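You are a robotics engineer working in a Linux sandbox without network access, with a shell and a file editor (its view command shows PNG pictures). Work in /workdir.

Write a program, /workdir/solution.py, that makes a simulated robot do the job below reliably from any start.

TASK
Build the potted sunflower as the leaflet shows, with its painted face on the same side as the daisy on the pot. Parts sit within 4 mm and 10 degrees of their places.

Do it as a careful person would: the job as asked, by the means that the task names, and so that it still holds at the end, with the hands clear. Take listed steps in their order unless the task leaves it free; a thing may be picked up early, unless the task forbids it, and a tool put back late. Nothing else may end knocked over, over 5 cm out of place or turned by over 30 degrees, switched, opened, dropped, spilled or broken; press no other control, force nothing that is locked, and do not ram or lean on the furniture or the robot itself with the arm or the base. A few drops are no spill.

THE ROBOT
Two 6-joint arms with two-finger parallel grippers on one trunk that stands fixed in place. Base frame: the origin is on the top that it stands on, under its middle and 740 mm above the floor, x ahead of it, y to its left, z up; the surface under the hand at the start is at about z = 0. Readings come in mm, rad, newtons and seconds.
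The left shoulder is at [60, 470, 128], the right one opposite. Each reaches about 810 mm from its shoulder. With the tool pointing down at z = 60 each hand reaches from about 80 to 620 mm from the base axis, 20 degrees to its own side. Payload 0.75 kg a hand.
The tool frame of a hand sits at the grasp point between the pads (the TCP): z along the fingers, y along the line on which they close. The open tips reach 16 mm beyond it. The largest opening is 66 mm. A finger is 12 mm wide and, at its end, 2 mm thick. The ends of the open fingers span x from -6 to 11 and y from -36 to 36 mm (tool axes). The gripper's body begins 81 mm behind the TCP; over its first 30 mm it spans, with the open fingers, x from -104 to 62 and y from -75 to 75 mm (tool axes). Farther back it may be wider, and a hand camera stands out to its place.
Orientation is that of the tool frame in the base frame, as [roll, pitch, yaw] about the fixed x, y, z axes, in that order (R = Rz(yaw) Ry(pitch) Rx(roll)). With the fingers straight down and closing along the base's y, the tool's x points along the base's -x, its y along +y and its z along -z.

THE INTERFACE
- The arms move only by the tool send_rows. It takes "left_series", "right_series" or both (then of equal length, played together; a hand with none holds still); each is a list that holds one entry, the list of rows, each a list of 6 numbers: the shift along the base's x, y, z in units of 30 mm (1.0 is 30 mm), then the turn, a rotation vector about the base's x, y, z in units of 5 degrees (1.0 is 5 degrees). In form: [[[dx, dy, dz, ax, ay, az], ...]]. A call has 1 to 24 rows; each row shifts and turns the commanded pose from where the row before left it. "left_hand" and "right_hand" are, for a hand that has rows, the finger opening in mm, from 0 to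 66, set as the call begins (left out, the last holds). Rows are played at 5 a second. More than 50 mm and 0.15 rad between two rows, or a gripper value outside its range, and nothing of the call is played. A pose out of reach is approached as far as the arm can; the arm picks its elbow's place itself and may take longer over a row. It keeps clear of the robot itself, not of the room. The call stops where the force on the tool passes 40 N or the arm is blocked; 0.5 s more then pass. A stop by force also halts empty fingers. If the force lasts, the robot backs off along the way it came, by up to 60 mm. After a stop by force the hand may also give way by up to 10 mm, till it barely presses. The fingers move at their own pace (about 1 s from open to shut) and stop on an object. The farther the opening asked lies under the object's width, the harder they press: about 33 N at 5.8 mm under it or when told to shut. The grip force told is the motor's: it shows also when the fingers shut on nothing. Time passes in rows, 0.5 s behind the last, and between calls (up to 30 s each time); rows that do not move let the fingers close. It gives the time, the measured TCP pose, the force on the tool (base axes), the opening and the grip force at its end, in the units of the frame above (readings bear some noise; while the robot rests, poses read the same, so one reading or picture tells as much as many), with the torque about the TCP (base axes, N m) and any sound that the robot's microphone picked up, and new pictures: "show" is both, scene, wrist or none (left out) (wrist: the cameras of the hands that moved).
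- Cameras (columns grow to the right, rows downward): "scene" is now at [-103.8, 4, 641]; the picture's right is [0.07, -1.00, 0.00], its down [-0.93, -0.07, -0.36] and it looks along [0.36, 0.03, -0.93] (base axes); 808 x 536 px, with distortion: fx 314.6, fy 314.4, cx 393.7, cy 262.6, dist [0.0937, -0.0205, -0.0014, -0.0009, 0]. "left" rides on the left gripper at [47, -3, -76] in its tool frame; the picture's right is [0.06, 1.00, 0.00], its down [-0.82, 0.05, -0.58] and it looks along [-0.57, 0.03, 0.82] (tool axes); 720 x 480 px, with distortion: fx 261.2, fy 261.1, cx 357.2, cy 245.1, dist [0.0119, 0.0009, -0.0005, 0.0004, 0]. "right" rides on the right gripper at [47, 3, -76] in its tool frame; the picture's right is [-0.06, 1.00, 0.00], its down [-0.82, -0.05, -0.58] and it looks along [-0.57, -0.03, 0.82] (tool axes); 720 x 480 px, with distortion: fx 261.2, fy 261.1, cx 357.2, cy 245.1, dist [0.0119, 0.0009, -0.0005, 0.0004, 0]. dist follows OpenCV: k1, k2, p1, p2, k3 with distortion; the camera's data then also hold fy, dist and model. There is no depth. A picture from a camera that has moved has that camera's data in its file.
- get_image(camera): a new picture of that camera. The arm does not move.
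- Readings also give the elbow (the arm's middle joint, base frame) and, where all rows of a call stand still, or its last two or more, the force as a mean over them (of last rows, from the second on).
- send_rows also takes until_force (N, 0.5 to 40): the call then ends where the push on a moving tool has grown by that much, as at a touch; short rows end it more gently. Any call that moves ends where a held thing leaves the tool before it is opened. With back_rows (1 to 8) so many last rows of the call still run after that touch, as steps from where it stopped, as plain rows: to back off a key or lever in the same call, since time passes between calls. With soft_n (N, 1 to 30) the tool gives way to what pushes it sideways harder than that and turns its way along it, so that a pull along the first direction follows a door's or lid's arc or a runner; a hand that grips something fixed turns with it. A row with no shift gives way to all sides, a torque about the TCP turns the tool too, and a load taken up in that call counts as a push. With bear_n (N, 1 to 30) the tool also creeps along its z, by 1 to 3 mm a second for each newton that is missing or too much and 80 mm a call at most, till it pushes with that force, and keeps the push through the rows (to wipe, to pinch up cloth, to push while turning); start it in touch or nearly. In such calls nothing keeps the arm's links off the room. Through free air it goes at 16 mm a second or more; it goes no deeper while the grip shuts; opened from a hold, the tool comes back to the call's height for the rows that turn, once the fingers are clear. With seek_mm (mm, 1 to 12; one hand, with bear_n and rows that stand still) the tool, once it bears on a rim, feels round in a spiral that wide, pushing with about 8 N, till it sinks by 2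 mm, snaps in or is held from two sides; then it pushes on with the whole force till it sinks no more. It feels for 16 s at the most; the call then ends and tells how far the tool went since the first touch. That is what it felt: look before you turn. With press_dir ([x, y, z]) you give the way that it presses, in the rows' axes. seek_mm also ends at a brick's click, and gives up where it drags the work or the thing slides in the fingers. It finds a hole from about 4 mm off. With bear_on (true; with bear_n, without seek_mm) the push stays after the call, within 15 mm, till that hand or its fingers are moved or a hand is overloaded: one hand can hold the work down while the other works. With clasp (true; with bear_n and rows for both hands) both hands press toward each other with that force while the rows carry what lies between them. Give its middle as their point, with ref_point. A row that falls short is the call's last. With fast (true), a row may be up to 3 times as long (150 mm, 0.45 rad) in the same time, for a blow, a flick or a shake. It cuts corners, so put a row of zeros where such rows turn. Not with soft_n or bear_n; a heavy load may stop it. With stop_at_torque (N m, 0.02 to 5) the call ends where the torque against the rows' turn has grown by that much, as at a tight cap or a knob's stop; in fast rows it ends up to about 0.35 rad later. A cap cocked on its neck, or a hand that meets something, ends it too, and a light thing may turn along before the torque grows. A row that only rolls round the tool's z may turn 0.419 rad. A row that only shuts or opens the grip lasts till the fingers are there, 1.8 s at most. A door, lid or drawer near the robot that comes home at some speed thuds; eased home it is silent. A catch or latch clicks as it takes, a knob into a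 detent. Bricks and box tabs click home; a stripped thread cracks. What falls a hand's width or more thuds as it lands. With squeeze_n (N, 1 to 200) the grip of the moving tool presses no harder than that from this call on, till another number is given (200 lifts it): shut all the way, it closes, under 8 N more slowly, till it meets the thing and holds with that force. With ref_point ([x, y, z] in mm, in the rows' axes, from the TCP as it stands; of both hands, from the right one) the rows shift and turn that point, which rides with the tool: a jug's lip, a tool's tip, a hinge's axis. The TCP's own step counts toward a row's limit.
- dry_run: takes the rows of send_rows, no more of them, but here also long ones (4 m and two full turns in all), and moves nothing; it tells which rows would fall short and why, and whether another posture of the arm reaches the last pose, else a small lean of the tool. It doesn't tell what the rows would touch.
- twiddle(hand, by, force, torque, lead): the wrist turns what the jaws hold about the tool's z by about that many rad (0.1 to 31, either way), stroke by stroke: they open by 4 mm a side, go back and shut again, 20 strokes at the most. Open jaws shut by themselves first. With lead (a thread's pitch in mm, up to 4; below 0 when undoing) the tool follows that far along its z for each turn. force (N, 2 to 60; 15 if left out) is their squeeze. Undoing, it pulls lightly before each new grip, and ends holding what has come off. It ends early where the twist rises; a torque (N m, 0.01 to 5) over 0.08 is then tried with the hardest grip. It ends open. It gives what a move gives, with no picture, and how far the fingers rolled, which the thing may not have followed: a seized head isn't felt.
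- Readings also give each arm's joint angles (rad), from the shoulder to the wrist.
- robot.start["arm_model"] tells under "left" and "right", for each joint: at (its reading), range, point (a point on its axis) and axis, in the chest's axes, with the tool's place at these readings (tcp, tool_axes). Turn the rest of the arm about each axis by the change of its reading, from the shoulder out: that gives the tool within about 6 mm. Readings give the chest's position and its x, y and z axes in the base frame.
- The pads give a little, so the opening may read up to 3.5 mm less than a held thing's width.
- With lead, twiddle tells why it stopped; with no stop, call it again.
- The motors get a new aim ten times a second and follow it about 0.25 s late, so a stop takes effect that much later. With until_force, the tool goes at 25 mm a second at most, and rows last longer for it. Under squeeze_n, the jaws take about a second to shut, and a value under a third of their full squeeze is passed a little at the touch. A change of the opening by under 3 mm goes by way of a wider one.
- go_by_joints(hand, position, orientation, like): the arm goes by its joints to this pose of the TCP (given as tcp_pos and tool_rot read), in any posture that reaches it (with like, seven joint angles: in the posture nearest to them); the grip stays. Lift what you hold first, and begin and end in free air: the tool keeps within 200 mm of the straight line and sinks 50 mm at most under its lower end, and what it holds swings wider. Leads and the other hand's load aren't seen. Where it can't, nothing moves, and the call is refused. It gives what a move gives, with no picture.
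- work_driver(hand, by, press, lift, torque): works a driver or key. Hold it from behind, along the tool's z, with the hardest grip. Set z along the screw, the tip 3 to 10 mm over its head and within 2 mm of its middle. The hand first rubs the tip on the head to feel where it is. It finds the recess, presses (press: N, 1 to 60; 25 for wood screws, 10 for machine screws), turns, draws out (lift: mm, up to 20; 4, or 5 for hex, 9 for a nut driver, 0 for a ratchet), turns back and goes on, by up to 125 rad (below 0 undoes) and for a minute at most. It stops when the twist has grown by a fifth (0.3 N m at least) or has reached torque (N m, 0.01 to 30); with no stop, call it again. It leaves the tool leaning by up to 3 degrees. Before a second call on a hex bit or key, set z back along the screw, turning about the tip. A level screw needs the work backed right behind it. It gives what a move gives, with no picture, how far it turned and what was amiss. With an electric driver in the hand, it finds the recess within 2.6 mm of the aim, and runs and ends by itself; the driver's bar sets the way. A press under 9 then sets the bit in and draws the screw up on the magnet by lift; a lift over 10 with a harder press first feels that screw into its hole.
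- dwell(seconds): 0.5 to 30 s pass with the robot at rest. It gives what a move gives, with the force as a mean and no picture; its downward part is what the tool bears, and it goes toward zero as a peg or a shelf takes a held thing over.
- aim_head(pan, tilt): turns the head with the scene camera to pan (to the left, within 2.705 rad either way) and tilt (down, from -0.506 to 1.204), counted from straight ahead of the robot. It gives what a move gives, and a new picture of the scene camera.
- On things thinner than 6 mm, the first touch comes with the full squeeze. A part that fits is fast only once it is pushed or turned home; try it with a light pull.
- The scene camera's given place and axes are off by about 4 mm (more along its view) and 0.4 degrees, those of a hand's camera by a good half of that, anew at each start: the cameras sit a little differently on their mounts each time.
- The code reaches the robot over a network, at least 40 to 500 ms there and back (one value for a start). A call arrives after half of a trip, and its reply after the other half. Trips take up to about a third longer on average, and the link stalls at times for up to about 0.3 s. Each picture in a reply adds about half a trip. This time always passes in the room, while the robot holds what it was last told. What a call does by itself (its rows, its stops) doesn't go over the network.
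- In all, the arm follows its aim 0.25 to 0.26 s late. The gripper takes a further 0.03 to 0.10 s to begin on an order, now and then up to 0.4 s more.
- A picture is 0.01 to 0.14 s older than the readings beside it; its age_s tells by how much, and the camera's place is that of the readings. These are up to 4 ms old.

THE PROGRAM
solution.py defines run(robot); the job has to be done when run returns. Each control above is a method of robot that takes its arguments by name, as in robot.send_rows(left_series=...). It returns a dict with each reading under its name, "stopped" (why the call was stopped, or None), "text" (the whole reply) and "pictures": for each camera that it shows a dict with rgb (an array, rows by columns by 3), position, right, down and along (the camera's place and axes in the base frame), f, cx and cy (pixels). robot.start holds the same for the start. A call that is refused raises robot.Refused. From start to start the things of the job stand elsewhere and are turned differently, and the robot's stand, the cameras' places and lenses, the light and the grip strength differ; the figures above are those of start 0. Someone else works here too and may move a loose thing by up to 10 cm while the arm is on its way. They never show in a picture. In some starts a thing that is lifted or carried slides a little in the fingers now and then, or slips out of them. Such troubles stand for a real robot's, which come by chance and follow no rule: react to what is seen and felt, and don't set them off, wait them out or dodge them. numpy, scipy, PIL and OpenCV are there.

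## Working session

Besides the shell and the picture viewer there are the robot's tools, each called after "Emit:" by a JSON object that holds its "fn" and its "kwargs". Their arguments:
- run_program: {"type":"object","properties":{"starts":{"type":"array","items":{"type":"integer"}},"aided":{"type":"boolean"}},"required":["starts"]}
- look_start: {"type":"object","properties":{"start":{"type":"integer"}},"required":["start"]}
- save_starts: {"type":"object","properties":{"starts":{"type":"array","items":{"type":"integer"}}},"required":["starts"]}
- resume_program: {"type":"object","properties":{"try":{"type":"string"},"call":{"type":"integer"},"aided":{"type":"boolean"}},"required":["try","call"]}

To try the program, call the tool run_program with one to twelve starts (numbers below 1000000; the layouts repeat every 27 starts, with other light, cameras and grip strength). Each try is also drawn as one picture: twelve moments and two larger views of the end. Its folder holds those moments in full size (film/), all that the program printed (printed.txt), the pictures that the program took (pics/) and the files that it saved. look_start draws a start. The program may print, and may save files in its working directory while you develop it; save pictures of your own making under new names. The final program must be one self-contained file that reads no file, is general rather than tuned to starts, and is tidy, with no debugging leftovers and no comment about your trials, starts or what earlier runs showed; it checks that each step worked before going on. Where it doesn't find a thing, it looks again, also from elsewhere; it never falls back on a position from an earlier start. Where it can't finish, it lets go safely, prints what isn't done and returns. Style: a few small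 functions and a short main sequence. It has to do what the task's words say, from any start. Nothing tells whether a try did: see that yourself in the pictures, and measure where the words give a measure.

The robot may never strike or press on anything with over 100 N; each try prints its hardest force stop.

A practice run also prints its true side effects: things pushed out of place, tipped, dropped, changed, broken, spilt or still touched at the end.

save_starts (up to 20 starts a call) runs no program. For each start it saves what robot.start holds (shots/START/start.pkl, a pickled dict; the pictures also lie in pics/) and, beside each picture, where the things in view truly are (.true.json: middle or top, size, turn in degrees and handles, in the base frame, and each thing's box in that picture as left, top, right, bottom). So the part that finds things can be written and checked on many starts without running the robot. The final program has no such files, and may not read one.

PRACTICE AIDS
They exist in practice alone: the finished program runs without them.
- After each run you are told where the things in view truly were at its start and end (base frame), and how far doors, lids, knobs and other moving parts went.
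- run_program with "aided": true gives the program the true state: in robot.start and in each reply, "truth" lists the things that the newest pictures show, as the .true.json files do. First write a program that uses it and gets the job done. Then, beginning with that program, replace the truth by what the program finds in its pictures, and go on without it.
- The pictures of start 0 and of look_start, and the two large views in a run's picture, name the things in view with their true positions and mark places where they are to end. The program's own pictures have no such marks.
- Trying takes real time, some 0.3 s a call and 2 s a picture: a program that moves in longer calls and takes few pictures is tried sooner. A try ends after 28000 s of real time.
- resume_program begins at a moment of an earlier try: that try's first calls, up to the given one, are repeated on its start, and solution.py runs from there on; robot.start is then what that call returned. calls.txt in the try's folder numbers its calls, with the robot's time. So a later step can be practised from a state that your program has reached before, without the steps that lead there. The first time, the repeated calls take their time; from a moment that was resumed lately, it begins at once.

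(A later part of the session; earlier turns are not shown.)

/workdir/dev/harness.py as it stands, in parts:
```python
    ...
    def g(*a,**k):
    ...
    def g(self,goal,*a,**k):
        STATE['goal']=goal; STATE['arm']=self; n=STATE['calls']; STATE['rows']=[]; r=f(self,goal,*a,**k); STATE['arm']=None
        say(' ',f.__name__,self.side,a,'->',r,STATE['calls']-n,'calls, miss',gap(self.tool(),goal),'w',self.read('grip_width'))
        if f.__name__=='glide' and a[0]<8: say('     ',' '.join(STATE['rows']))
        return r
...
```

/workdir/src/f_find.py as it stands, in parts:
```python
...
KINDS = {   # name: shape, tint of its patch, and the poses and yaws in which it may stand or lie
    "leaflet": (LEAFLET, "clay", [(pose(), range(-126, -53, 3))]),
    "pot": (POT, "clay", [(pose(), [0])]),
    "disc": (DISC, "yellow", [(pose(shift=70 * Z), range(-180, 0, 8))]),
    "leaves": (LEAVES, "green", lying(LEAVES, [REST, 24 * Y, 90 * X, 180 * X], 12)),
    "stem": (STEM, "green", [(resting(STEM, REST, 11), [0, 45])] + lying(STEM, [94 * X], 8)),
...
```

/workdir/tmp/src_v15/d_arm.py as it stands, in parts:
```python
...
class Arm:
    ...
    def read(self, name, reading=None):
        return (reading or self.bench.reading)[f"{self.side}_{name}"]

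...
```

```bash
cd /workdir && cat > tmp/t54.py <<'E'
exec(open('/workdir/tools/shape.py').read())
rng=np.random.default_rng(0)
for name in ('stem','leaves','clip'):
    sh=[s for s in KINDS[name][0] if s[1]=='green']; pts=np.vstack([c for _,_,c in sh]); m=0;cm=0
    for _,_,c in sh:
        h=ConvexHull(c); q=rng.uniform(c.min(0),c.max(0),(40000,3)); q=q[(q@h.equations[:,:3].T+h.equations[:,3]).max(1)<0]; m+=h.volume; cm=cm+h.volume*q.mean(0)
    cm=cm/m; cm[:2]=0; P=pts-cm; ends={}
    for u in rng.normal(size=(500,3)):
        u/=norm(u)
        for k in range(900):
            d=P@u; w=np.exp((d-d.max())/0.05); g=w@P/w.sum(); g-=u*(g@u); u=u-g/max(norm(g),1)*(0.02 if k<600 else 0.003); u/=norm(u)
        key=(int(round(np.degrees(np.arccos(-u[2]))/4)*4),int(round(np.degrees(np.arctan2(abs(u[1]),abs(u[0])))/15)*15) if abs(u[2])<.995 else 0); ends[key]=ends.get(key,0)+1
    print(name,cm,sorted(ends.items(),key=lambda e:-e[1])[:10])
E
python3 tmp/t54.py; grep "TRUTH disc clip" runs/027_start41/log.txt | awk '{print $1,$(NF-4),$(NF-3),$(NF-2),$(NF-1),$NF}' | awk '$4+0<32' | tr '\n' ';' | cut -c1-900; grep "fit place" runs/027_start41/log.txt | cut -c1-200
```

```text
stem [ 0.    0.   73.85] [((92, 90), 121), ((92, 0), 93), ((92, 30), 77), ((92, 15), 71), ((92, 60), 67), ((92, 75), 65), ((96, 0), 3), ((0, 0), 2), ((96, 90), 1)]
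leaves [ 0.    0.   12.71] [((80, 90), 242), ((0, 0), 126), ((132, 90), 104), ((136, 90), 12), ((180, 0), 8), ((176, 0), 1), ((152, 90), 1), ((148, 90), 1), ((144, 90), 1), ((104, 90), 1)]
clip [ 0.    0.   21.27] [((104, 90), 337), ((72, 0), 44), ((180, 0), 42), ((0, 0), 41), ((88, 0), 36)]
[118 [177.0, -178.0, 29.0] 57.0 0;[304 [175.0, -181.0, 30.0] 57.0 1;[317 [170.0, -25.0, 31.0] 126.0 4;[318 [170.0, -25.0, 27.0] 126.0 4;[319 [170.0, -25.0, 23.0] 126.0 4;[321 [171.0, -24.0, 21.0] 125.0 0;[358 [169.0, -30.0, 21.0] 125.0 2;[372 [322.0, -331.0, 28.0] -72.0 3;[373 [322.0, -331.0, 23.0] -72.0 3;[374 [322.0, -329.0, 21.0] -72.0 1;[405 [320.0, -331.0, 21.0] -71.0 1;[406 [318.0, -332.0, 26.0] -72.0 1;[419 [202.0, 4.0, 31.0] 149.0 3;[420 [202.0, 4.0, 24.0] 148.0 4;[421 [201.0, 3.0, 21.0] 148.0 4;[423 [202.0, 4.0, 21.0] 148.0 0;[471 [203.0, 6.0, 30.0] 148.0 1;
[125 323s] fit place ['stem'] 193/198 [ 0.5  0.1  0.7 -0.4  0.2  1.5]
[211 478s] fit place ['leaves'] 281/302 [ 0.3 -0.1 -0.1  1.   0.2  0.1]
[310 646s] fit place ['clip'] 93/101 [ 0.2 -3.6  0.3  1.7  0.2  0.1]
[363 772s] fit place ['clip'] 95/101 [-0.3 -4.   0.4  1.7  0.1 -0.3]
[411 890s] fit place ['clip'] 100/104 [-0.4 -3.3 -0.4  2.1  0.1 -0.4]
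[475 1015s] fit place ['clip'] 87/100 [ 0.4 -2.5  0.1  1.4 -0.9 -0.4]
```

```bash
cd /workdir && for n in clip leaves stem; do echo $n; for d in runs/02[4567]_*; do grep -A14 "fit place \['$n" $d/log.txt | grep -E "fit place|fit sight_in" | head -2 | sed -E 's/^[^]]*\][^]]*\]//; s/[0-9]+\/[0-9]+//g' | awk -F'[][]' '{printf "%s | ",$2}'; echo; done | awk '{printf "(%s %s %s) ", $2,$9,$2+$9} END{print ""}'; done; grep -h "choose_grasp" runs/02[4567]_*/log.txt | awk '{print $4,$6,$NF}' | sort | uniq -c | sort -k2,2 -k3,3 -k4,4n | awk '{printf "%s%s%s:%s ",$2,$3,$4,$1}'
```

```text
clip
(2.4 -2.3 0.1) (1.4 -0.8 0.6) (-0.1 -0.3 -0.4) (2. -1.8 0.2) (1.2 -0.9 0.3) (2.1 -6.3 -4.2) (-1.4 1.7 0.3) (-0.3 2.9 2.6) (1.5 -1.5 0) (-3. 2.3 -0.7) (-2. 2.2 0.2) (0.8 -2.1 -1.3) (-0. 3.9 3.9) (4.5 -2.3 2.2) (-1.4 0.1 -1.3) (0.1 0.1 0.2) (1. -1.8 -0.8) (0.7 0.5 1.2) (1.7 -1.4 0.3) (-1.8 1.4 -0.4) (  0) (-3.6 -4. -7.6) (1.1 -1.2 -0.1) 
leaves
(0.1 -0.2 -0.1) (0. -0.1 -0.1) (-0.1 0. -0.1) (0.2 -0.1 0.1) (-0.3 -0.3 -0.6) (-0.1 -0.1 -0.2) (0.1 -0.1 0) (-0.1 1.5 1.4) (-0.4 -0. -0.4) (0.1 0.1 0.2) (0. 0.1 0.1) (-0.2 0. -0.2) (0. -0. 0) (0.3 -0.1 0.2) (-0.1 0. -0.1) (-0.2 -0.3 -0.5) (0.1 1.3 1.4) (-0.1 -0.3 -0.4) (-0.1 0.1 0) (-0.5 -1.6 -2.1) (-0.3  -0.3) (-0.1 -0. -0.1) (-0. -0.1 -0.1) 
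stem
(0.4 0.3 0.7) (0.3 -0.1 0.2) (1.2 -1. 0.2) (0.5 -0.2 0.3) (0.4 -0.1 0.3) (0.6 -0.9 -0.3) (0.6 -0.3 0.3) (-0.2 -0. -0.2) (0.2 -0.7 -0.5) (0.3 -0. 0.3) (-0.7 0.1 -0.6) (0.3 -0.3 0) (0.5 -0.1 0.4) (0.5 -0.4 0.1) (0.7 -0.3 0.4) (0.2 -0.1 0.1) (0.5 -0.1 0.4) (0.9 -0.4 0.5) (0.5 -0. 0.5) (-0.3 0.3 0) (1.3 -0.7 0.6) (0.1 0.1 0.2) (0.9 -0.4 0.5) 
['clip']left25:1 ['clip']right0:5 ['clip']right10:5 ['clip']right15:5 ['clip']right25:5 ['clip']right30:1 ['clip']right35:1 ['clip']right40:1 ['clip']right55:1 ['disc']left0:8 ['disc']left5:8 ['disc']left10:4 ['disc']left15:2 ['disc']left20:1 ['disc']left30:3 ['disc']left40:1 ['disc']right45:1 ['leaves']left35:1 ['leaves']right10:8 ['leaves']right15:1 ['leaves']right20:1 ['leaves']right25:11 ['leaves']right30:2 ['leaves']right35:1 ['stem']right0:10 ['stem']right5:6 ['stem']right10:4 ['stem']right20:1 ['stem']right25:1 ['stem']right30:1 choose_graspgrasproom'):7 
```

```bash
cd /workdir && wc -l src/*.py && cat tools/build.sh && cat src/a_geo.py src/b_shapes.py
```

```text
   99 src/a_geo.py
   50 src/b_shapes.py
  283 src/c_see.py
  138 src/d_arm.py
  212 src/e_plan.py
  206 src/f_find.py
  315 src/g_build.py
 1303 total
#!/bin/bash
cd /workdir; cat src/*.py > solution.py; for f in "$@"; do echo >> solution.py; cat $f >> solution.py; done; python -m py_compile solution.py && wc -l solution.py
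"""Builds the potted sunflower: stem into the pot, leaves and clip onto the stem, disc into the clip.

The hands lie some degrees off their readings, so each arm first calibrates itself on the pot. Every
pose then comes from fitting the outlines of simple solids to the pictures. Lengths are in mm.
"""
import collections
import itertools
import math
import operator

import cv2
import numpy as np
from numpy.linalg import inv, norm
from scipy.ndimage import gaussian_filter1d
from scipy.spatial import ConvexHull, cKDTree
from scipy.spatial.distance import cdist
from scipy.spatial.transform import Rotation

# ---------------------------------------------------------------- poses and solids

X, Y, Z = np.eye(3)
REST = np.zeros(3)
first = operator.itemgetter(0)


def pose(turn=REST, shift=REST):
    """A 4 x 4 pose from a rotation vector in degrees and a shift."""
    matrix = np.eye(4)
    matrix[:3, :3] = cv2.Rodrigues(np.radians(np.asarray(turn, float)))[0]
    matrix[:3, 3] = shift
    return matrix


def framed(axes, origin):
    return pose(Rotation.from_matrix(np.transpose(axes)).as_rotvec(degrees=True), origin)


def turn_of(matrix):
    return np.degrees(cv2.Rodrigues(matrix[:3, :3])[0][:, 0])


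def gap(goal, now):
    """The turn (degrees) and the shift that lead from one pose to another, in base axes."""
    return np.r_[turn_of(goal @ inv(now)), goal[:3, 3] - now[:3, 3]]


def moved(matrix, points):
    return np.asarray(points) @ matrix[:3, :3].T + matrix[:3, 3]


def lifted(matrix, height):
    return pose(shift=height * Z) @ matrix


def tilt_of(matrix):
    return np.degrees(np.arccos(np.clip(matrix[2, 2], -1, 1)))


def yaw_of(matrix):
    return np.degrees(np.arctan2(matrix[1, 0] - matrix[0, 1], matrix[0, 0] + matrix[1, 1]))


def block(xs, ys, zs, bevel=0.0):
    """The corners of a box whose edges are cut back by the bevel."""
    corners = np.array(list(itertools.product(xs, ys, zs)), float)
    inward = bevel * np.sign(corners.mean(0) - corners)
    return np.unique(np.vstack([corners + inward * (1 - axis) for axis in np.eye(3)]), axis=0)


def lathe(*rings, sides=40):
    """The corners of a round solid given as (radius, height) pairs."""
    angles = np.arange(sides) * 2 * np.pi / sides
    return np.vstack([np.c_[r * np.cos(angles), r * np.sin(angles), np.full(sides, z)] for r, z in rings])


def skin(shape, spacing):
    """Points spread over a shape's surface."""
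    points = []
    for _, _, corners in shape:
        for a, b, c in corners[ConvexHull(corners, qhull_options="QJ").simplices]:
            parts = int(max(norm(a - b), norm(a - c), norm(b - c)) / spacing) + 1
            u, v = np.tril_indices(parts + 1)
            points.append(a + (np.outer(u - v, b - a) + np.outer(v, c - a)) / parts)
    points = np.vstack([corners for _, _, corners in shape] + points)
    return points[np.unique(np.round(points / spacing) @ [1, 1e3, 1e6], return_index=True)[1]]


def best_of(options, enough):
    """The option whose first entry is highest, or None; it looks no further once one is enough."""
    seen = []
    for option in options:
        seen.append(option)
        if option[0] >= enough:
            break
    return max(seen, key=first, default=None)


class Trouble(Exception):
    """A step did not work."""


# ---------------------------------------------------------------- the things' shapes
# A shape lists convex solids as (layer, tint, corners). In a picture a higher layer hides a lower one;
# a solid without a tint is only an obstacle. Every part stands on its origin with the leaves' plane
# along x and the daisy's side toward -y; the disc has its origin in its middle.

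def blade(side):
    widths = {0: 2, 0.05: 5.1, 0.13: 9.2, 0.25: 12.8, 0.4: 14.3, 0.55: 14, 0.7: 10.6, 0.85: 6.6, 1: 1.3}
    return np.array([[side * (11 + 54.9 * along - 0.39 * skin), edge * width, 5.9 + 24.2 * along + 0.92 * skin]
                     for along, width in widths.items() for edge in (-1, 1) for skin in (-1.25, 1.25)])


def drawing(points):
    return moved(pose(61 * X, (0, -96.5, 3)), np.c_[np.array(points)[:, :2], np.zeros(len(points))])


def square(half, *heights):
    return block((-half, half), (-half, half), heights)


POT = [(2, "clay", lathe((51.6, 58.6), (53.1, 74.6), (51.8, 76.1), sides=48)),
       (2, "clay", lathe((37.9, 0), (38.9, 1.5), (48.3, 58))), (3, "dark", square(5.45, 71.6))]
STEM = [(4, "green", square(4.95, 0, 150)), (4, "green", lathe((11, 60), (11, 62), sides=24))]
LEAVES = [(4, "green", lathe((10.7, 0), (11.9, 1.2), (11.9, 17.7), (10.7, 18.9), sides=24)),
          (4, "green", blade(1)), (4, "green", blade(-1)), (5, "dark", square(5.37, 18.9))]
CLIP = [(4, "green", block((-19.7, 19.7), (-7.7, 7.7), (19, 41), bevel=1.4)),
        (4, "green", lathe((11.7, 0), (12.9, 1.2), (12.9, 18.5), (11.7, 19.7), sides=24))]
DISC = [(6, "any", moved(pose(90 * X), lathe((60, -0.6), (60, 0.6), sides=60)))]
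BOARD = [(0, None, square(24, 9, 39)), (0, None, block((-145, 45), (-155, 45), (0, 9)))]
HOLDER = [(0, None, block((-65, 65), (-35, 35), (0, 32)))]
LEAFLET = [(1, "dark", drawing([(side * x - 151, y) for side in (-1, 1) for x, y in ((18, 151), (31, 157), (46, 224), (22, 236))])),
           (1, "dark", drawing(lathe((52.7, 0), sides=20) + (125.5, 66.9, 0))),
           (0, None, np.vstack([block((-210, 210), (-97, 97), [0]), block((-210, 210), [48], [265])]))]
SHOULDERS = [(0, None, lathe((120, 0), (118, 60), (110, 90), (78, 170)) + (60, y, 0)) for y in (-470, 470)]
MAST = [(0, None, lathe((48, 0), (36, 140))), (0, None, np.vstack([lathe((24, 90)), lathe((24, 570)) - 162 * X]))]

FINGER = np.vstack([block((-0.95, 8.94), (-0.2, 1.7), [15.5]), block((-27.1, 26), [7.15], [-54.2]),
                    block((-27.1, 22.4), [32.5], [-54.2])])
KNUCKLE = block((-27, 33), (6, 30), (-75, -55))
HAND = [(9, None, corners) for corners in (
    block((-28, 30), (-75, 75), (-115, -78)), block((-108, -28), (-28, 28), (-135, -80)),
    block((30, 62), (-14, 14), (-100, -62)), lathe((42, -115), (48, -235), sides=12))]
PAD = np.array([3.5, 0, 8])       # the middle of the grip in the tool frame
CAMERA = np.array([47, 0, -76])


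def fingers(opening):
    return [(layer, tint, (corners + Y * opening / 2) * [1, side, 1])
            for side in (-1, 1) for layer, tint, corners in ((8, "dark", FINGER), (9, None, KNUCKLE))]
```

```bash
cd /workdir && cat src/c_see.py src/d_arm.py
```

```text
# ---------------------------------------------------------------- seeing

class Guess:
    """Six unknown numbers, expected to lie within their spread of zero."""

    def __init__(self, spread):
        self.spread, self.value = np.array(spread, float), np.zeros(6)

    def pose(self):
        return pose(self.value[:3], self.value[3:])


def loose(degrees, millimetres):
    return Guess([degrees] * 3 + [millimetres] * 3)


class Thing:
    """A shape with a pose in the base frame or, while an arm holds it, in that arm's tool frame."""

    def __init__(self, shape, frame, arm=None):
        self.shape, self.frame, self.arm, self.guess, self.cloud = shape, frame, arm, loose(0.01, 0.01), None
        self.middle = shape[0][2].mean(0)

    def local(self):
        """The pose with the guess, which turns a held thing about the pads and any other about its middle."""
        if self.arm:
            return pose(shift=PAD) @ self.guess.pose() @ pose(shift=-PAD) @ self.frame
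        return self.frame @ pose(shift=self.middle) @ self.guess.pose() @ pose(shift=-self.middle)

    def pose(self, reading=None):
        return self.arm.tool(reading) @ self.local() if self.arm else self.local()

    def centre(self):
        return moved(self.pose(), self.middle)

    def doubt(self, guess):
        """Takes the pose found so far as the start of a new guess."""
        self.frame, self.guess = self.local(), guess
        return guess

    def points(self):
        if self.cloud is None:
            self.cloud = skin(self.shape, 7 if np.ptp(self.shape[-1][2]) > 300 else 4)
        return self.cloud


def cast_of(picture):
    """A camera's colour cast, from a picture that is mostly grey."""
    rgb = picture["rgb"].astype(np.float32)
    plain = rgb[(rgb.min(2) > 30) & (rgb.max(2) < 245)]
    return np.median(plain / plain[:, 1:2], axis=0)


class Shot:
    """One picture with the readings that go with it."""

    def __init__(self, picture, reading, arms, arm=None, cast=1):
        self.lens, self.reading, self.arm = picture, reading, arm
        self.told = framed([picture["right"], picture["down"], picture["along"]], picture["position"])
        self.slack = loose(0.1, 0.4)
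        self.hands = [Thing(fingers(each.read("grip_width", reading)) + HAND * (each is not arm), pose(), each) for each in arms]
        self.rgb = np.float32(picture["rgb"] / cast)
        smooth = cv2.GaussianBlur(self.rgb, (0, 0), 0.8)
        red, green, blue = cv2.split(smooth)
        self.tints = {
            "green": np.clip(((green - np.maximum(red, blue)) / (green + 25) - 0.05) / 0.15, 0, 1),
            "clay": np.clip(((red - green) / (red + 25) - 0.13) / 0.12, 0, 1),
            "yellow": np.clip(((2 * green - red - blue) / (green + 25) - 0.12) / 0.15, 0, 1) * (red > green),
            "dark": -np.log((red + green + blue) / 3 + 15) / 0.8,
            "any": np.log(smooth + 15) / 0.8,
        }

    def camera(self):
        if not self.arm:
            return self.told @ self.slack.pose()
        return self.arm.amend(self.reading) @ self.told @ self.arm.mount.pose() @ self.slack.pose()

    def relative(self, thing):
        """A thing's pose in the camera's frame; what rides on the same hand is spared the slack."""
        seen = inv(self.camera()) @ thing.pose(self.reading)
        return self.slack.pose() @ seen if self.arm and thing.arm is self.arm else seen

    def project(self, points):
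        """Pixels of points in the camera's frame."""
        flat = points[..., :2] / np.maximum(points[..., 2:], 2)
        x, y = flat[..., :1], flat[..., 1:]
        k1, k2, p1, p2, _ = self.lens["dist"]
        r2 = np.minimum(x * x + y * y, 3)
        bent = flat * (1 + k1 * r2 + k2 * r2 * r2 + 2 * (p2 * x + p1 * y) * (r2 < 3)) + r2 * [p2, p1]
        return bent * [self.lens["f"], self.lens["fy"]] + [self.lens["cx"], self.lens["cy"]]

    def pixels(self, points):
        return self.project(moved(inv(self.camera()), points))

    def ground(self, pixels, height):
        """Where the rays through these pixels cross a level plane."""
        lens = np.array([[self.lens["f"], 0, self.lens["cx"]], [0, self.lens["fy"], self.lens["cy"]], [0, 0, 1]])
        flat = cv2.undistortPoints(np.array(pixels, float).reshape(-1, 1, 2), lens, np.array(self.lens["dist"], float))
        camera = self.camera()
        rays = np.c_[flat[:, 0], np.ones(len(flat))] @ camera[:3, :3].T
        return camera[:3, 3] + rays * (height - camera[2, 3]) / np.minimum(rays[:, 2:], -1e-3)


def sample(image, pixels, how=cv2.INTER_LINEAR):
    return cv2.remap(image, pixels.astype(np.float32), None, how, borderMode=cv2.BORDER_REPLICATE)


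def contrast(inside, outside):
    """How much a tint falls off, or how much a full colour changes."""
    return inside - outside if inside.ndim == 2 else norm(inside - outside, axis=2)


def rim(corners):
    """Those corners of a solid (camera's frame) that make its outline, in their order."""
    corners = corners[corners[:, 2] > 3]
    if len(corners) < 3:
        return corners[:0]
    return corners[cv2.convexHull(np.float32(300 * corners[:, :2] / corners[:, 2:]), returnPoints=False)[:, 0]]


def layers(shot, things):
    """A picture of which layer is uppermost at each pixel."""
    image = np.zeros(shot.rgb.shape[:2], np.uint8)
    solids = [(layer, moved(seen, corners)) for thing in dict.fromkeys([*things, *shot.hands]) for seen in [shot.relative(thing)]
              for layer, _, corners in thing.shape]
    for layer, corners in sorted(solids, key=lambda solid: solid[0]):
        ring = rim(corners)
        if layer and len(ring):
            cv2.fillConvexPoly(image, np.int32(shot.project(ring) * 8), layer, shift=3)
    image[:2] = image[-2:] = image[:, :2] = image[:, -2:] = 255
    return image


def outline(shot, thing, mask, spacing=2.5):
    """Yields for each solid its tint and the points, pixels and outward normals of its visible outline."""
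    seen, camera = shot.relative(thing), shot.camera()
    in_stand = not thing.arm and (thing.shape is STEM or thing.shape is DISC)
    hidden_below = thing.centre()[2] - 38 if in_stand else -np.inf
    for layer, tint, corners in thing.shape:
        ring = rim(moved(seen, corners))
        if not tint or len(ring) < 3:
            continue
        ring = np.vstack([ring, ring[:1]])
        steps = np.diff(shot.project(ring), axis=0)
        lengths = norm(steps, axis=1) + 1e-9
        ends = np.cumsum(lengths)
        along = np.arange(spacing / 2, ends[-1], max(spacing, ends[-1] / 250))
        if len(along) < 3:
            continue
        side = np.searchsorted(ends, along)
        back = ((ends[side] - along) / lengths[side])[:, None]
        points = back * ring[side] + (1 - back) * ring[side + 1]
        pixels, normals = shot.project(points), steps[side, ::-1] * [1, -1] / lengths[side, None]
        near = sample(mask, pixels[:, None] + normals[:, None] * [[-1], [1.8], [3]], cv2.INTER_NEAREST)
        free = (near[:, 0] <= layer) & (near[:, 1:] < layer).all(1) & (moved(camera, points)[:, 2] > hidden_below)
        if free.any():
            yield tint, points[free], pixels[free], normals[free]


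def find_edges(shot, tint, pixels, normals, reach):
    """How far along each normal the tint ends, and whether such an edge is there at all."""
    if tint == "any" and reach > 3:      # from afar the petals' edge would pass for the disc's dark rim
        tint = "dark"
    steps = np.arange(-reach - 1.5, reach + 2)
    profile = sample(shot.tints[tint], pixels[:, None] + normals[:, None] * steps[:, None])
    drops = contrast(profile[:, :-3], profile[:, 3:])
    places = steps[:-3] + 1.5
    best = np.argmax(np.minimum(drops, 1.2) * np.exp(-0.5 * (places / reach) ** 2), axis=1)
    offsets, fine = places[best], np.arange(-2, 2.1, 0.5)
    for _ in range(2):
        colours = sample(shot.rgb, pixels[:, None] + normals[:, None] * (offsets[:, None] + fine)[..., None])
        change = ((colours[:, 2:] - colours[:, :-2]) ** 2).sum(2) ** 2 + 1e-6
        offsets = offsets + change @ fine[1:-1] / change.sum(1)
    return offsets, drops[np.arange(len(best)), best] > 0.3


def measure(shot, thing, mask, reach):
    """The outline's misfit in pixels, its slope by a small motion in the camera's frame, and what was found."""
    found = [(points, normals, *find_edges(shot, tint, pixels, normals, reach))
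             for tint, points, pixels, normals in outline(shot, thing, mask)]
    if not found:
        return np.zeros(0), np.zeros((0, 6)), np.zeros(0, bool)
    points, normals, offsets, there = map(np.concatenate, zip(*found))
    slope = np.c_[normals, -(normals * points[:, :2]).sum(1) / points[:, 2]] * shot.lens["f"] / points[:, 2:]
    return offsets, np.c_[np.cross(points, slope), slope], there


def leverage(shot, thing, guesses):
    """How the thing moves in the camera's frame with each unknown number."""
    before, result = inv(shot.relative(thing)), np.zeros((6, 6 * len(guesses)))
    used = [shot.slack, thing.guess] + [g for arm in (shot.arm, thing.arm) if arm for g in (arm.offsets, arm.mount)]
    for index, guess in enumerate(guesses):
        for axis in range(6 * (guess in used)):
            guess.value[axis] += 1e-4
            step = shot.relative(thing) @ before
            guess.value[axis] -= 1e-4
            result[:, 6 * index + axis] = np.r_[step[2, 1], step[0, 2], step[1, 0], step[:3, 3]] / 1e-4
    return result


def fit(sights, guesses, others=(), reaches=(6, 4, 3, 2, 2)):
    """Adjusts the guesses till each (shot, thing) pair's outline lies on the edges in the picture.

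    Returns for each pair how many outline points are in view and how many of them lie on an edge.
    """
    shots = list(dict.fromkeys(shot for shot, _ in sights))
    things = list(dict.fromkeys([thing for _, thing in sights] + list(others)))
    guesses = list(guesses) + [shot.slack for shot in shots]
    spread = np.concatenate([guess.spread for guess in guesses] + [np.full(len(sights), 0.3)])
    for reach in reaches:
        masks = {shot: layers(shot, things) for shot in shots}
        rows, misfits, counts = [], [], []
        for (shot, thing), swell in zip(sights, np.eye(len(sights))):
            offsets, slopes, there = measure(shot, thing, masks[shot], reach)
            rows.append(np.c_[slopes[there] @ leverage(shot, thing, guesses), np.tile(swell, (there.sum(), 1))])
            misfits.append(offsets[there])
            counts.append((len(offsets), np.sum(there & (abs(offsets) < 1.2))))
        rows, misfits = np.vstack(rows), np.concatenate(misfits)
        values = np.concatenate([guess.value for guess in guesses] + [np.zeros(len(sights))])
        step = np.zeros(len(values))
        for scale in np.geomspace(reach, max(0.5, reach / 8), 5):
            weighted = rows.T / (1 + ((misfits - rows @ step) / scale) ** 2) ** 2 / max(0.6, scale / 2) ** 2
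            step = np.linalg.solve(weighted @ rows + np.diag(spread ** -2.0), weighted @ misfits - values / spread ** 2)
        for guess, change in zip(guesses, step[:6 * len(guesses)].reshape(-1, 6)):
            guess.value += change
    return np.array(counts)


def slide(shot, thing, mask, reach, stride=2.0):
    """Slides the outline over the picture; returns the best match (0 to 1) and its shift in pixels."""
    grid = np.arange(-(reach // stride), reach // stride + 1) * stride
    shifts = np.stack(np.meshgrid(grid, grid), -1).reshape(-1, 2)
    score, count = np.zeros(len(shifts)), 0
    for tint, _, pixels, normals in outline(shot, thing, mask, spacing=1.5 * stride):
        inside, outside = (sample(shot.tints[tint], (pixels + side * stride * normals)[:, None] + shifts) for side in (-0.8, 1.1))
        score += np.clip(contrast(inside, outside), -0.3, 1).sum(0)
        count += len(pixels)
    best = np.argmax(score - 1e-3 * norm(shifts, axis=1))
    return score[best] / max(count, 10), shifts[best]


def aim(shot, thing, reach, stride=2.0):
    """Turns the camera's slack so that the thing's outline comes to lie where it matches best."""
    score, shift = slide(shot, thing, layers(shot, [thing]), reach, stride)
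    centre = moved(shot.relative(thing), thing.middle)
    before = centre / centre[2]
    after = before + np.r_[shift / shot.lens["f"], 0]
    shot.slack.value[:3] += np.degrees(np.cross(after / norm(after), before / norm(before)))
    return score


def candidates(shot, shape, tint, rests, known):
    """The poses of a shape that explain the patches of its tint, with their scores, the best first."""
    taken = cv2.dilate(layers(shot, [thing for thing in known if thing.shape is not LEAFLET]), np.ones((3, 3))) > 0
    patches = cv2.morphologyEx(np.uint8((shot.tints[tint] > 0.5) & ~taken), cv2.MORPH_CLOSE, np.ones((5, 5)))
    _, _, boxes, middles = cv2.connectedComponentsWithStats(patches)
    found = []
    for rest, yaws in rests:
        if any(score > 0.8 for score, _ in found):
            break
        thing = Thing(shape, rest)
        level = thing.centre()[2]
        for (_, _, width, height, area), middle in zip(boxes[1:], middles[1:]):
            spot = shot.ground(middle, level)[0]
            scale = shot.lens["f"] / norm(spot - shot.camera()[:3, 3])
            if area < 150 * scale ** 2 or not on_bench(spot, known):
                continue
            stride, tried = max(2, 3 * scale), []
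            for yaw in yaws:
                thing.frame = pose(yaw * Z) @ rest
                thing.frame[:3, 3] += spot - thing.centre()
                score, shift = slide(shot, thing, layers(shot, [thing]), max(width, height) / 3 + 2 * stride, stride)
                tried.append((score, pose(shift=shot.ground(middle + shift, level)[0] - spot) @ thing.frame))
            found.append(max(tried, key=first))
    return sorted(found, key=first, reverse=True)


def on_bench(spot, known):
    """Whether a spot lies between the arms and not behind the leaflet."""
    hidden = any(abs(x) < 215 and y > -92 for thing in known if thing.shape is LEAFLET for x, y, _ in [moved(inv(thing.pose()), spot)])
    return -100 < spot[0] < 600 and abs(spot[1]) < 520 and not hidden


# ---------------------------------------------------------------- the arms

def swing(about_z, about_y):
    cz, sz, cy, sy = math.cos(about_z), math.sin(about_z), math.cos(about_y), math.sin(about_y)
    return np.array([[cz * cy, -sz, cz * sy], [sz * cy, cz, sz * sy], [-sy, 0, cy]])


def span(a, b):
    """About how far the hand sweeps between two sets of joint angles."""
    return norm((a - b) * [550, 550, 400, 230, 230, 110], axis=-1)


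class Arm:
    """One arm: its kinematics, the errors of its readings and its plain motions."""
    JOINTS = [0, 1, 3, 4, 5, 6]
    LOWEST = np.array([-2.2, -0.9, 0.5, -2.6, 0.3, -2.9])
    HIGHEST = np.array([2.2, 1.1, 2.85, 2.6, 2.1, 2.9])
    UPPER_ARM, FOREARM, HAND = np.array([59.55, 0, 300]), 300, 199.75

    def __init__(self, bench, side):
        start = bench.robot.start
        model = start["arm_model"][side]
        self.bench, self.side = bench, side
        self.shoulder = np.add(model["point"][1], start["chest position"])
        self.signs = np.where([1, 0, 0, 1, 0, 1], np.sign(model["axis"][0][2]), 1)
        self.offsets, self.mount = Guess([1.2, 1.2, 1.2, 3, 3, 3]), Guess([0.3, 0.3, 0.3, 2.5, 2.5, 3.5])
        self.unknown, self.command = [self.offsets, self.mount], self.joints()
        self.barred = np.zeros((0, 6))      # joint angles beyond which the robot would not go

    def read(self, name, reading=None):
        return (reading or self.bench.reading)[f"{self.side}_{name}"]

    def joints(self, reading=None):
        return np.array(self.read("joint angles", reading))[self.JOINTS]

    def chain(self, joints):
        """The tool's pose, the joints' axes, and the elbow and wrist, for angles without errors."""
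        waist, shoulder, elbow, twist, bend, roll = joints * self.signs
        upper, fore, tool = swing(waist, shoulder), swing(waist, shoulder + elbow), np.eye(4)
        hand, middle = fore @ swing(twist, bend), self.shoulder + upper @ self.UPPER_ARM
        wrist = middle + self.FOREARM * fore[:, 2]
        tool[:3, :3], tool[:3, 3] = hand @ swing(roll, 0), wrist + self.HAND * hand[:, 2]
        return tool, np.array([Z, upper[:, 1], upper[:, 1], fore[:, 2], hand[:, 1], hand[:, 2]]), middle, wrist

    def posture(self, joints):
        """The same, as it truly is when the motors read these angles."""
        return self.chain(joints + np.radians(self.offsets.value))

    def true(self, joints):
        return self.posture(joints)[0]

    def amend(self, reading=None):
        """Turns a pose as it is read into the true one."""
        joints = self.joints(reading)
        return self.true(joints) @ inv(self.chain(joints)[0])

    def tool(self, reading=None):
        roll, pitch, yaw = self.read("tool_rot", reading)
        told = pose(np.degrees(roll) * X, self.read("tcp_pos", reading))
        told[:3, :3] = swing(yaw, pitch) @ told[:3, :3]
        return self.amend(reading) @ told

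    def toward(self, goal, joints, now=None):
        """The change of the joints that takes the tool to a pose nearby."""
        tool, axes, elbow, wrist = self.posture(joints)
        levers = tool[:3, 3] - [self.shoulder, self.shoulder, elbow, wrist, wrist, wrist]
        slopes = np.c_[np.degrees(axes), np.cross(axes, levers)] * self.signs[:, None]
        return np.linalg.solve(slopes @ slopes.T + np.eye(6), slopes @ gap(goal, tool if now is None else now))

    def solve(self, goal):
        """The joint angles that bring the tool to a pose, or None."""
        x, y, z = reach = goal[:3, 3] - self.HAND * goal[:3, 2] - self.shoulder
        upper, crook, far = norm(self.UPPER_ARM), math.atan2(self.UPPER_ARM[0], self.UPPER_ARM[2]), norm(reach)
        if not 100 < far < upper + self.FOREARM:
            return None
        waist, elbow = math.atan2(y, x), math.acos((far ** 2 - upper ** 2 - self.FOREARM ** 2) / (2 * upper * self.FOREARM))
        shoulder = math.atan2(math.hypot(x, y), z) - math.asin(self.FOREARM * math.sin(elbow) / far)
        hand = swing(waist, shoulder + elbow).T @ goal[:3, :3]
        joints = np.array([waist, shoulder - crook, elbow + crook, math.atan2(hand[1, 2], hand[0, 2]),
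                           math.acos(np.clip(hand[2, 2], -1, 1)), math.atan2(hand[2, 1], -hand[2, 0])])
        joints = joints * self.signs - np.radians(self.offsets.value)
        return joints if np.all((joints > self.LOWEST) & (joints < self.HIGHEST)) else None

    def send(self, commands, opening=None):
        """Plays commanded joint angles, a row for each."""
        poses = [self.chain(joints)[0] for joints in [self.command, *commands]]
        rows = [(np.roll(gap(b, a), 3) / [30, 30, 30, 5, 5, 5]).tolist() for a, b in zip(poses, poses[1:])]
        grip = {} if opening is None else {self.side + "_hand": opening}
        for index in range(0, len(rows), 24):
            self.bench.call("send_rows", **{self.side + "_series": [rows[index:index + 24]]}, **grip)
        self.command = commands[-1]

    def grip(self, opening):
        self.send([self.command] * 6, opening)

    def sweep(self, corners, pace=40):
        """Goes through these joint angles at so many mm a row; the command's lead over the joints fades on the way."""
        points = [self.joints()]
        for corner in corners:
            poses = [self.chain(joints)[0] for joints in np.linspace(points[-1], corner, 9)]
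            steps = np.array([gap(b, a) for a, b in zip(poses, poses[1:])])
            rows = 8 * max(norm(steps[:, 3:], axis=1).max(), 5 * norm(steps[:, :3], axis=1).max()) / pace
            points += [*np.linspace(points[-1], corner, int(rows) + 2)[1:], corner]
        gone = np.cumsum(span(np.diff(points, axis=0), 0))
        self.send(points[1:] + np.outer(np.exp(-gone / 500), self.command - points[0]))

    def follow(self, corners):
        """The same, but it halts shortly before the end to take up how far the arm hangs behind."""
        before, last = [self.joints(), *corners][-2:]
        self.sweep([*corners[:-1], last + (before - last) * 90 / max(span(before, last), 180)])
        self.sweep([last])

    def glide(self, goal, stride, resistance=9):
        """Goes straight to a pose in strides, making up for the lag; False if something holds it back."""
        last = self.tool()
        way, calm = gap(goal, last), np.array(self.read("force"))
        strides = int(max(norm(way[3:]), 3 * norm(way[:3])) / stride) + 1
        for _ in range(strides):
            ahead = pose(way[:3] / strides) @ last
            ahead[:3, 3] = last[:3, 3] + way[3:] / strides
            step = self.toward(ahead, self.joints(), last) + 0.5 * self.toward(last, self.joints(), self.tool())
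            self.send([self.command + step])
            last = ahead
            behind, push = np.array([gap(last, self.tool())[3:], calm - self.read("force")]) @ way[3:]
            if behind > 2 * norm(way[3:]) and push > resistance * norm(way[3:]):
                return False
        return True

    def settle(self, goal, across=0.9, along=1.8):
        """Creeps up on a pose; the joints stick and slip, so it stops as soon as it is near enough."""
        for tries in range(10):
            miss = gap(goal, self.tool()) / (1 + tries / 10)
            if norm(miss[3:5]) < across and abs(miss[5]) < along and norm(miss[:3]) < 1:
                return
            gain = np.clip(norm(miss[3:]) / 8, 0.45, 0.8)
            self.send([self.command + gain * self.toward(goal, self.joints(), self.tool())])
```

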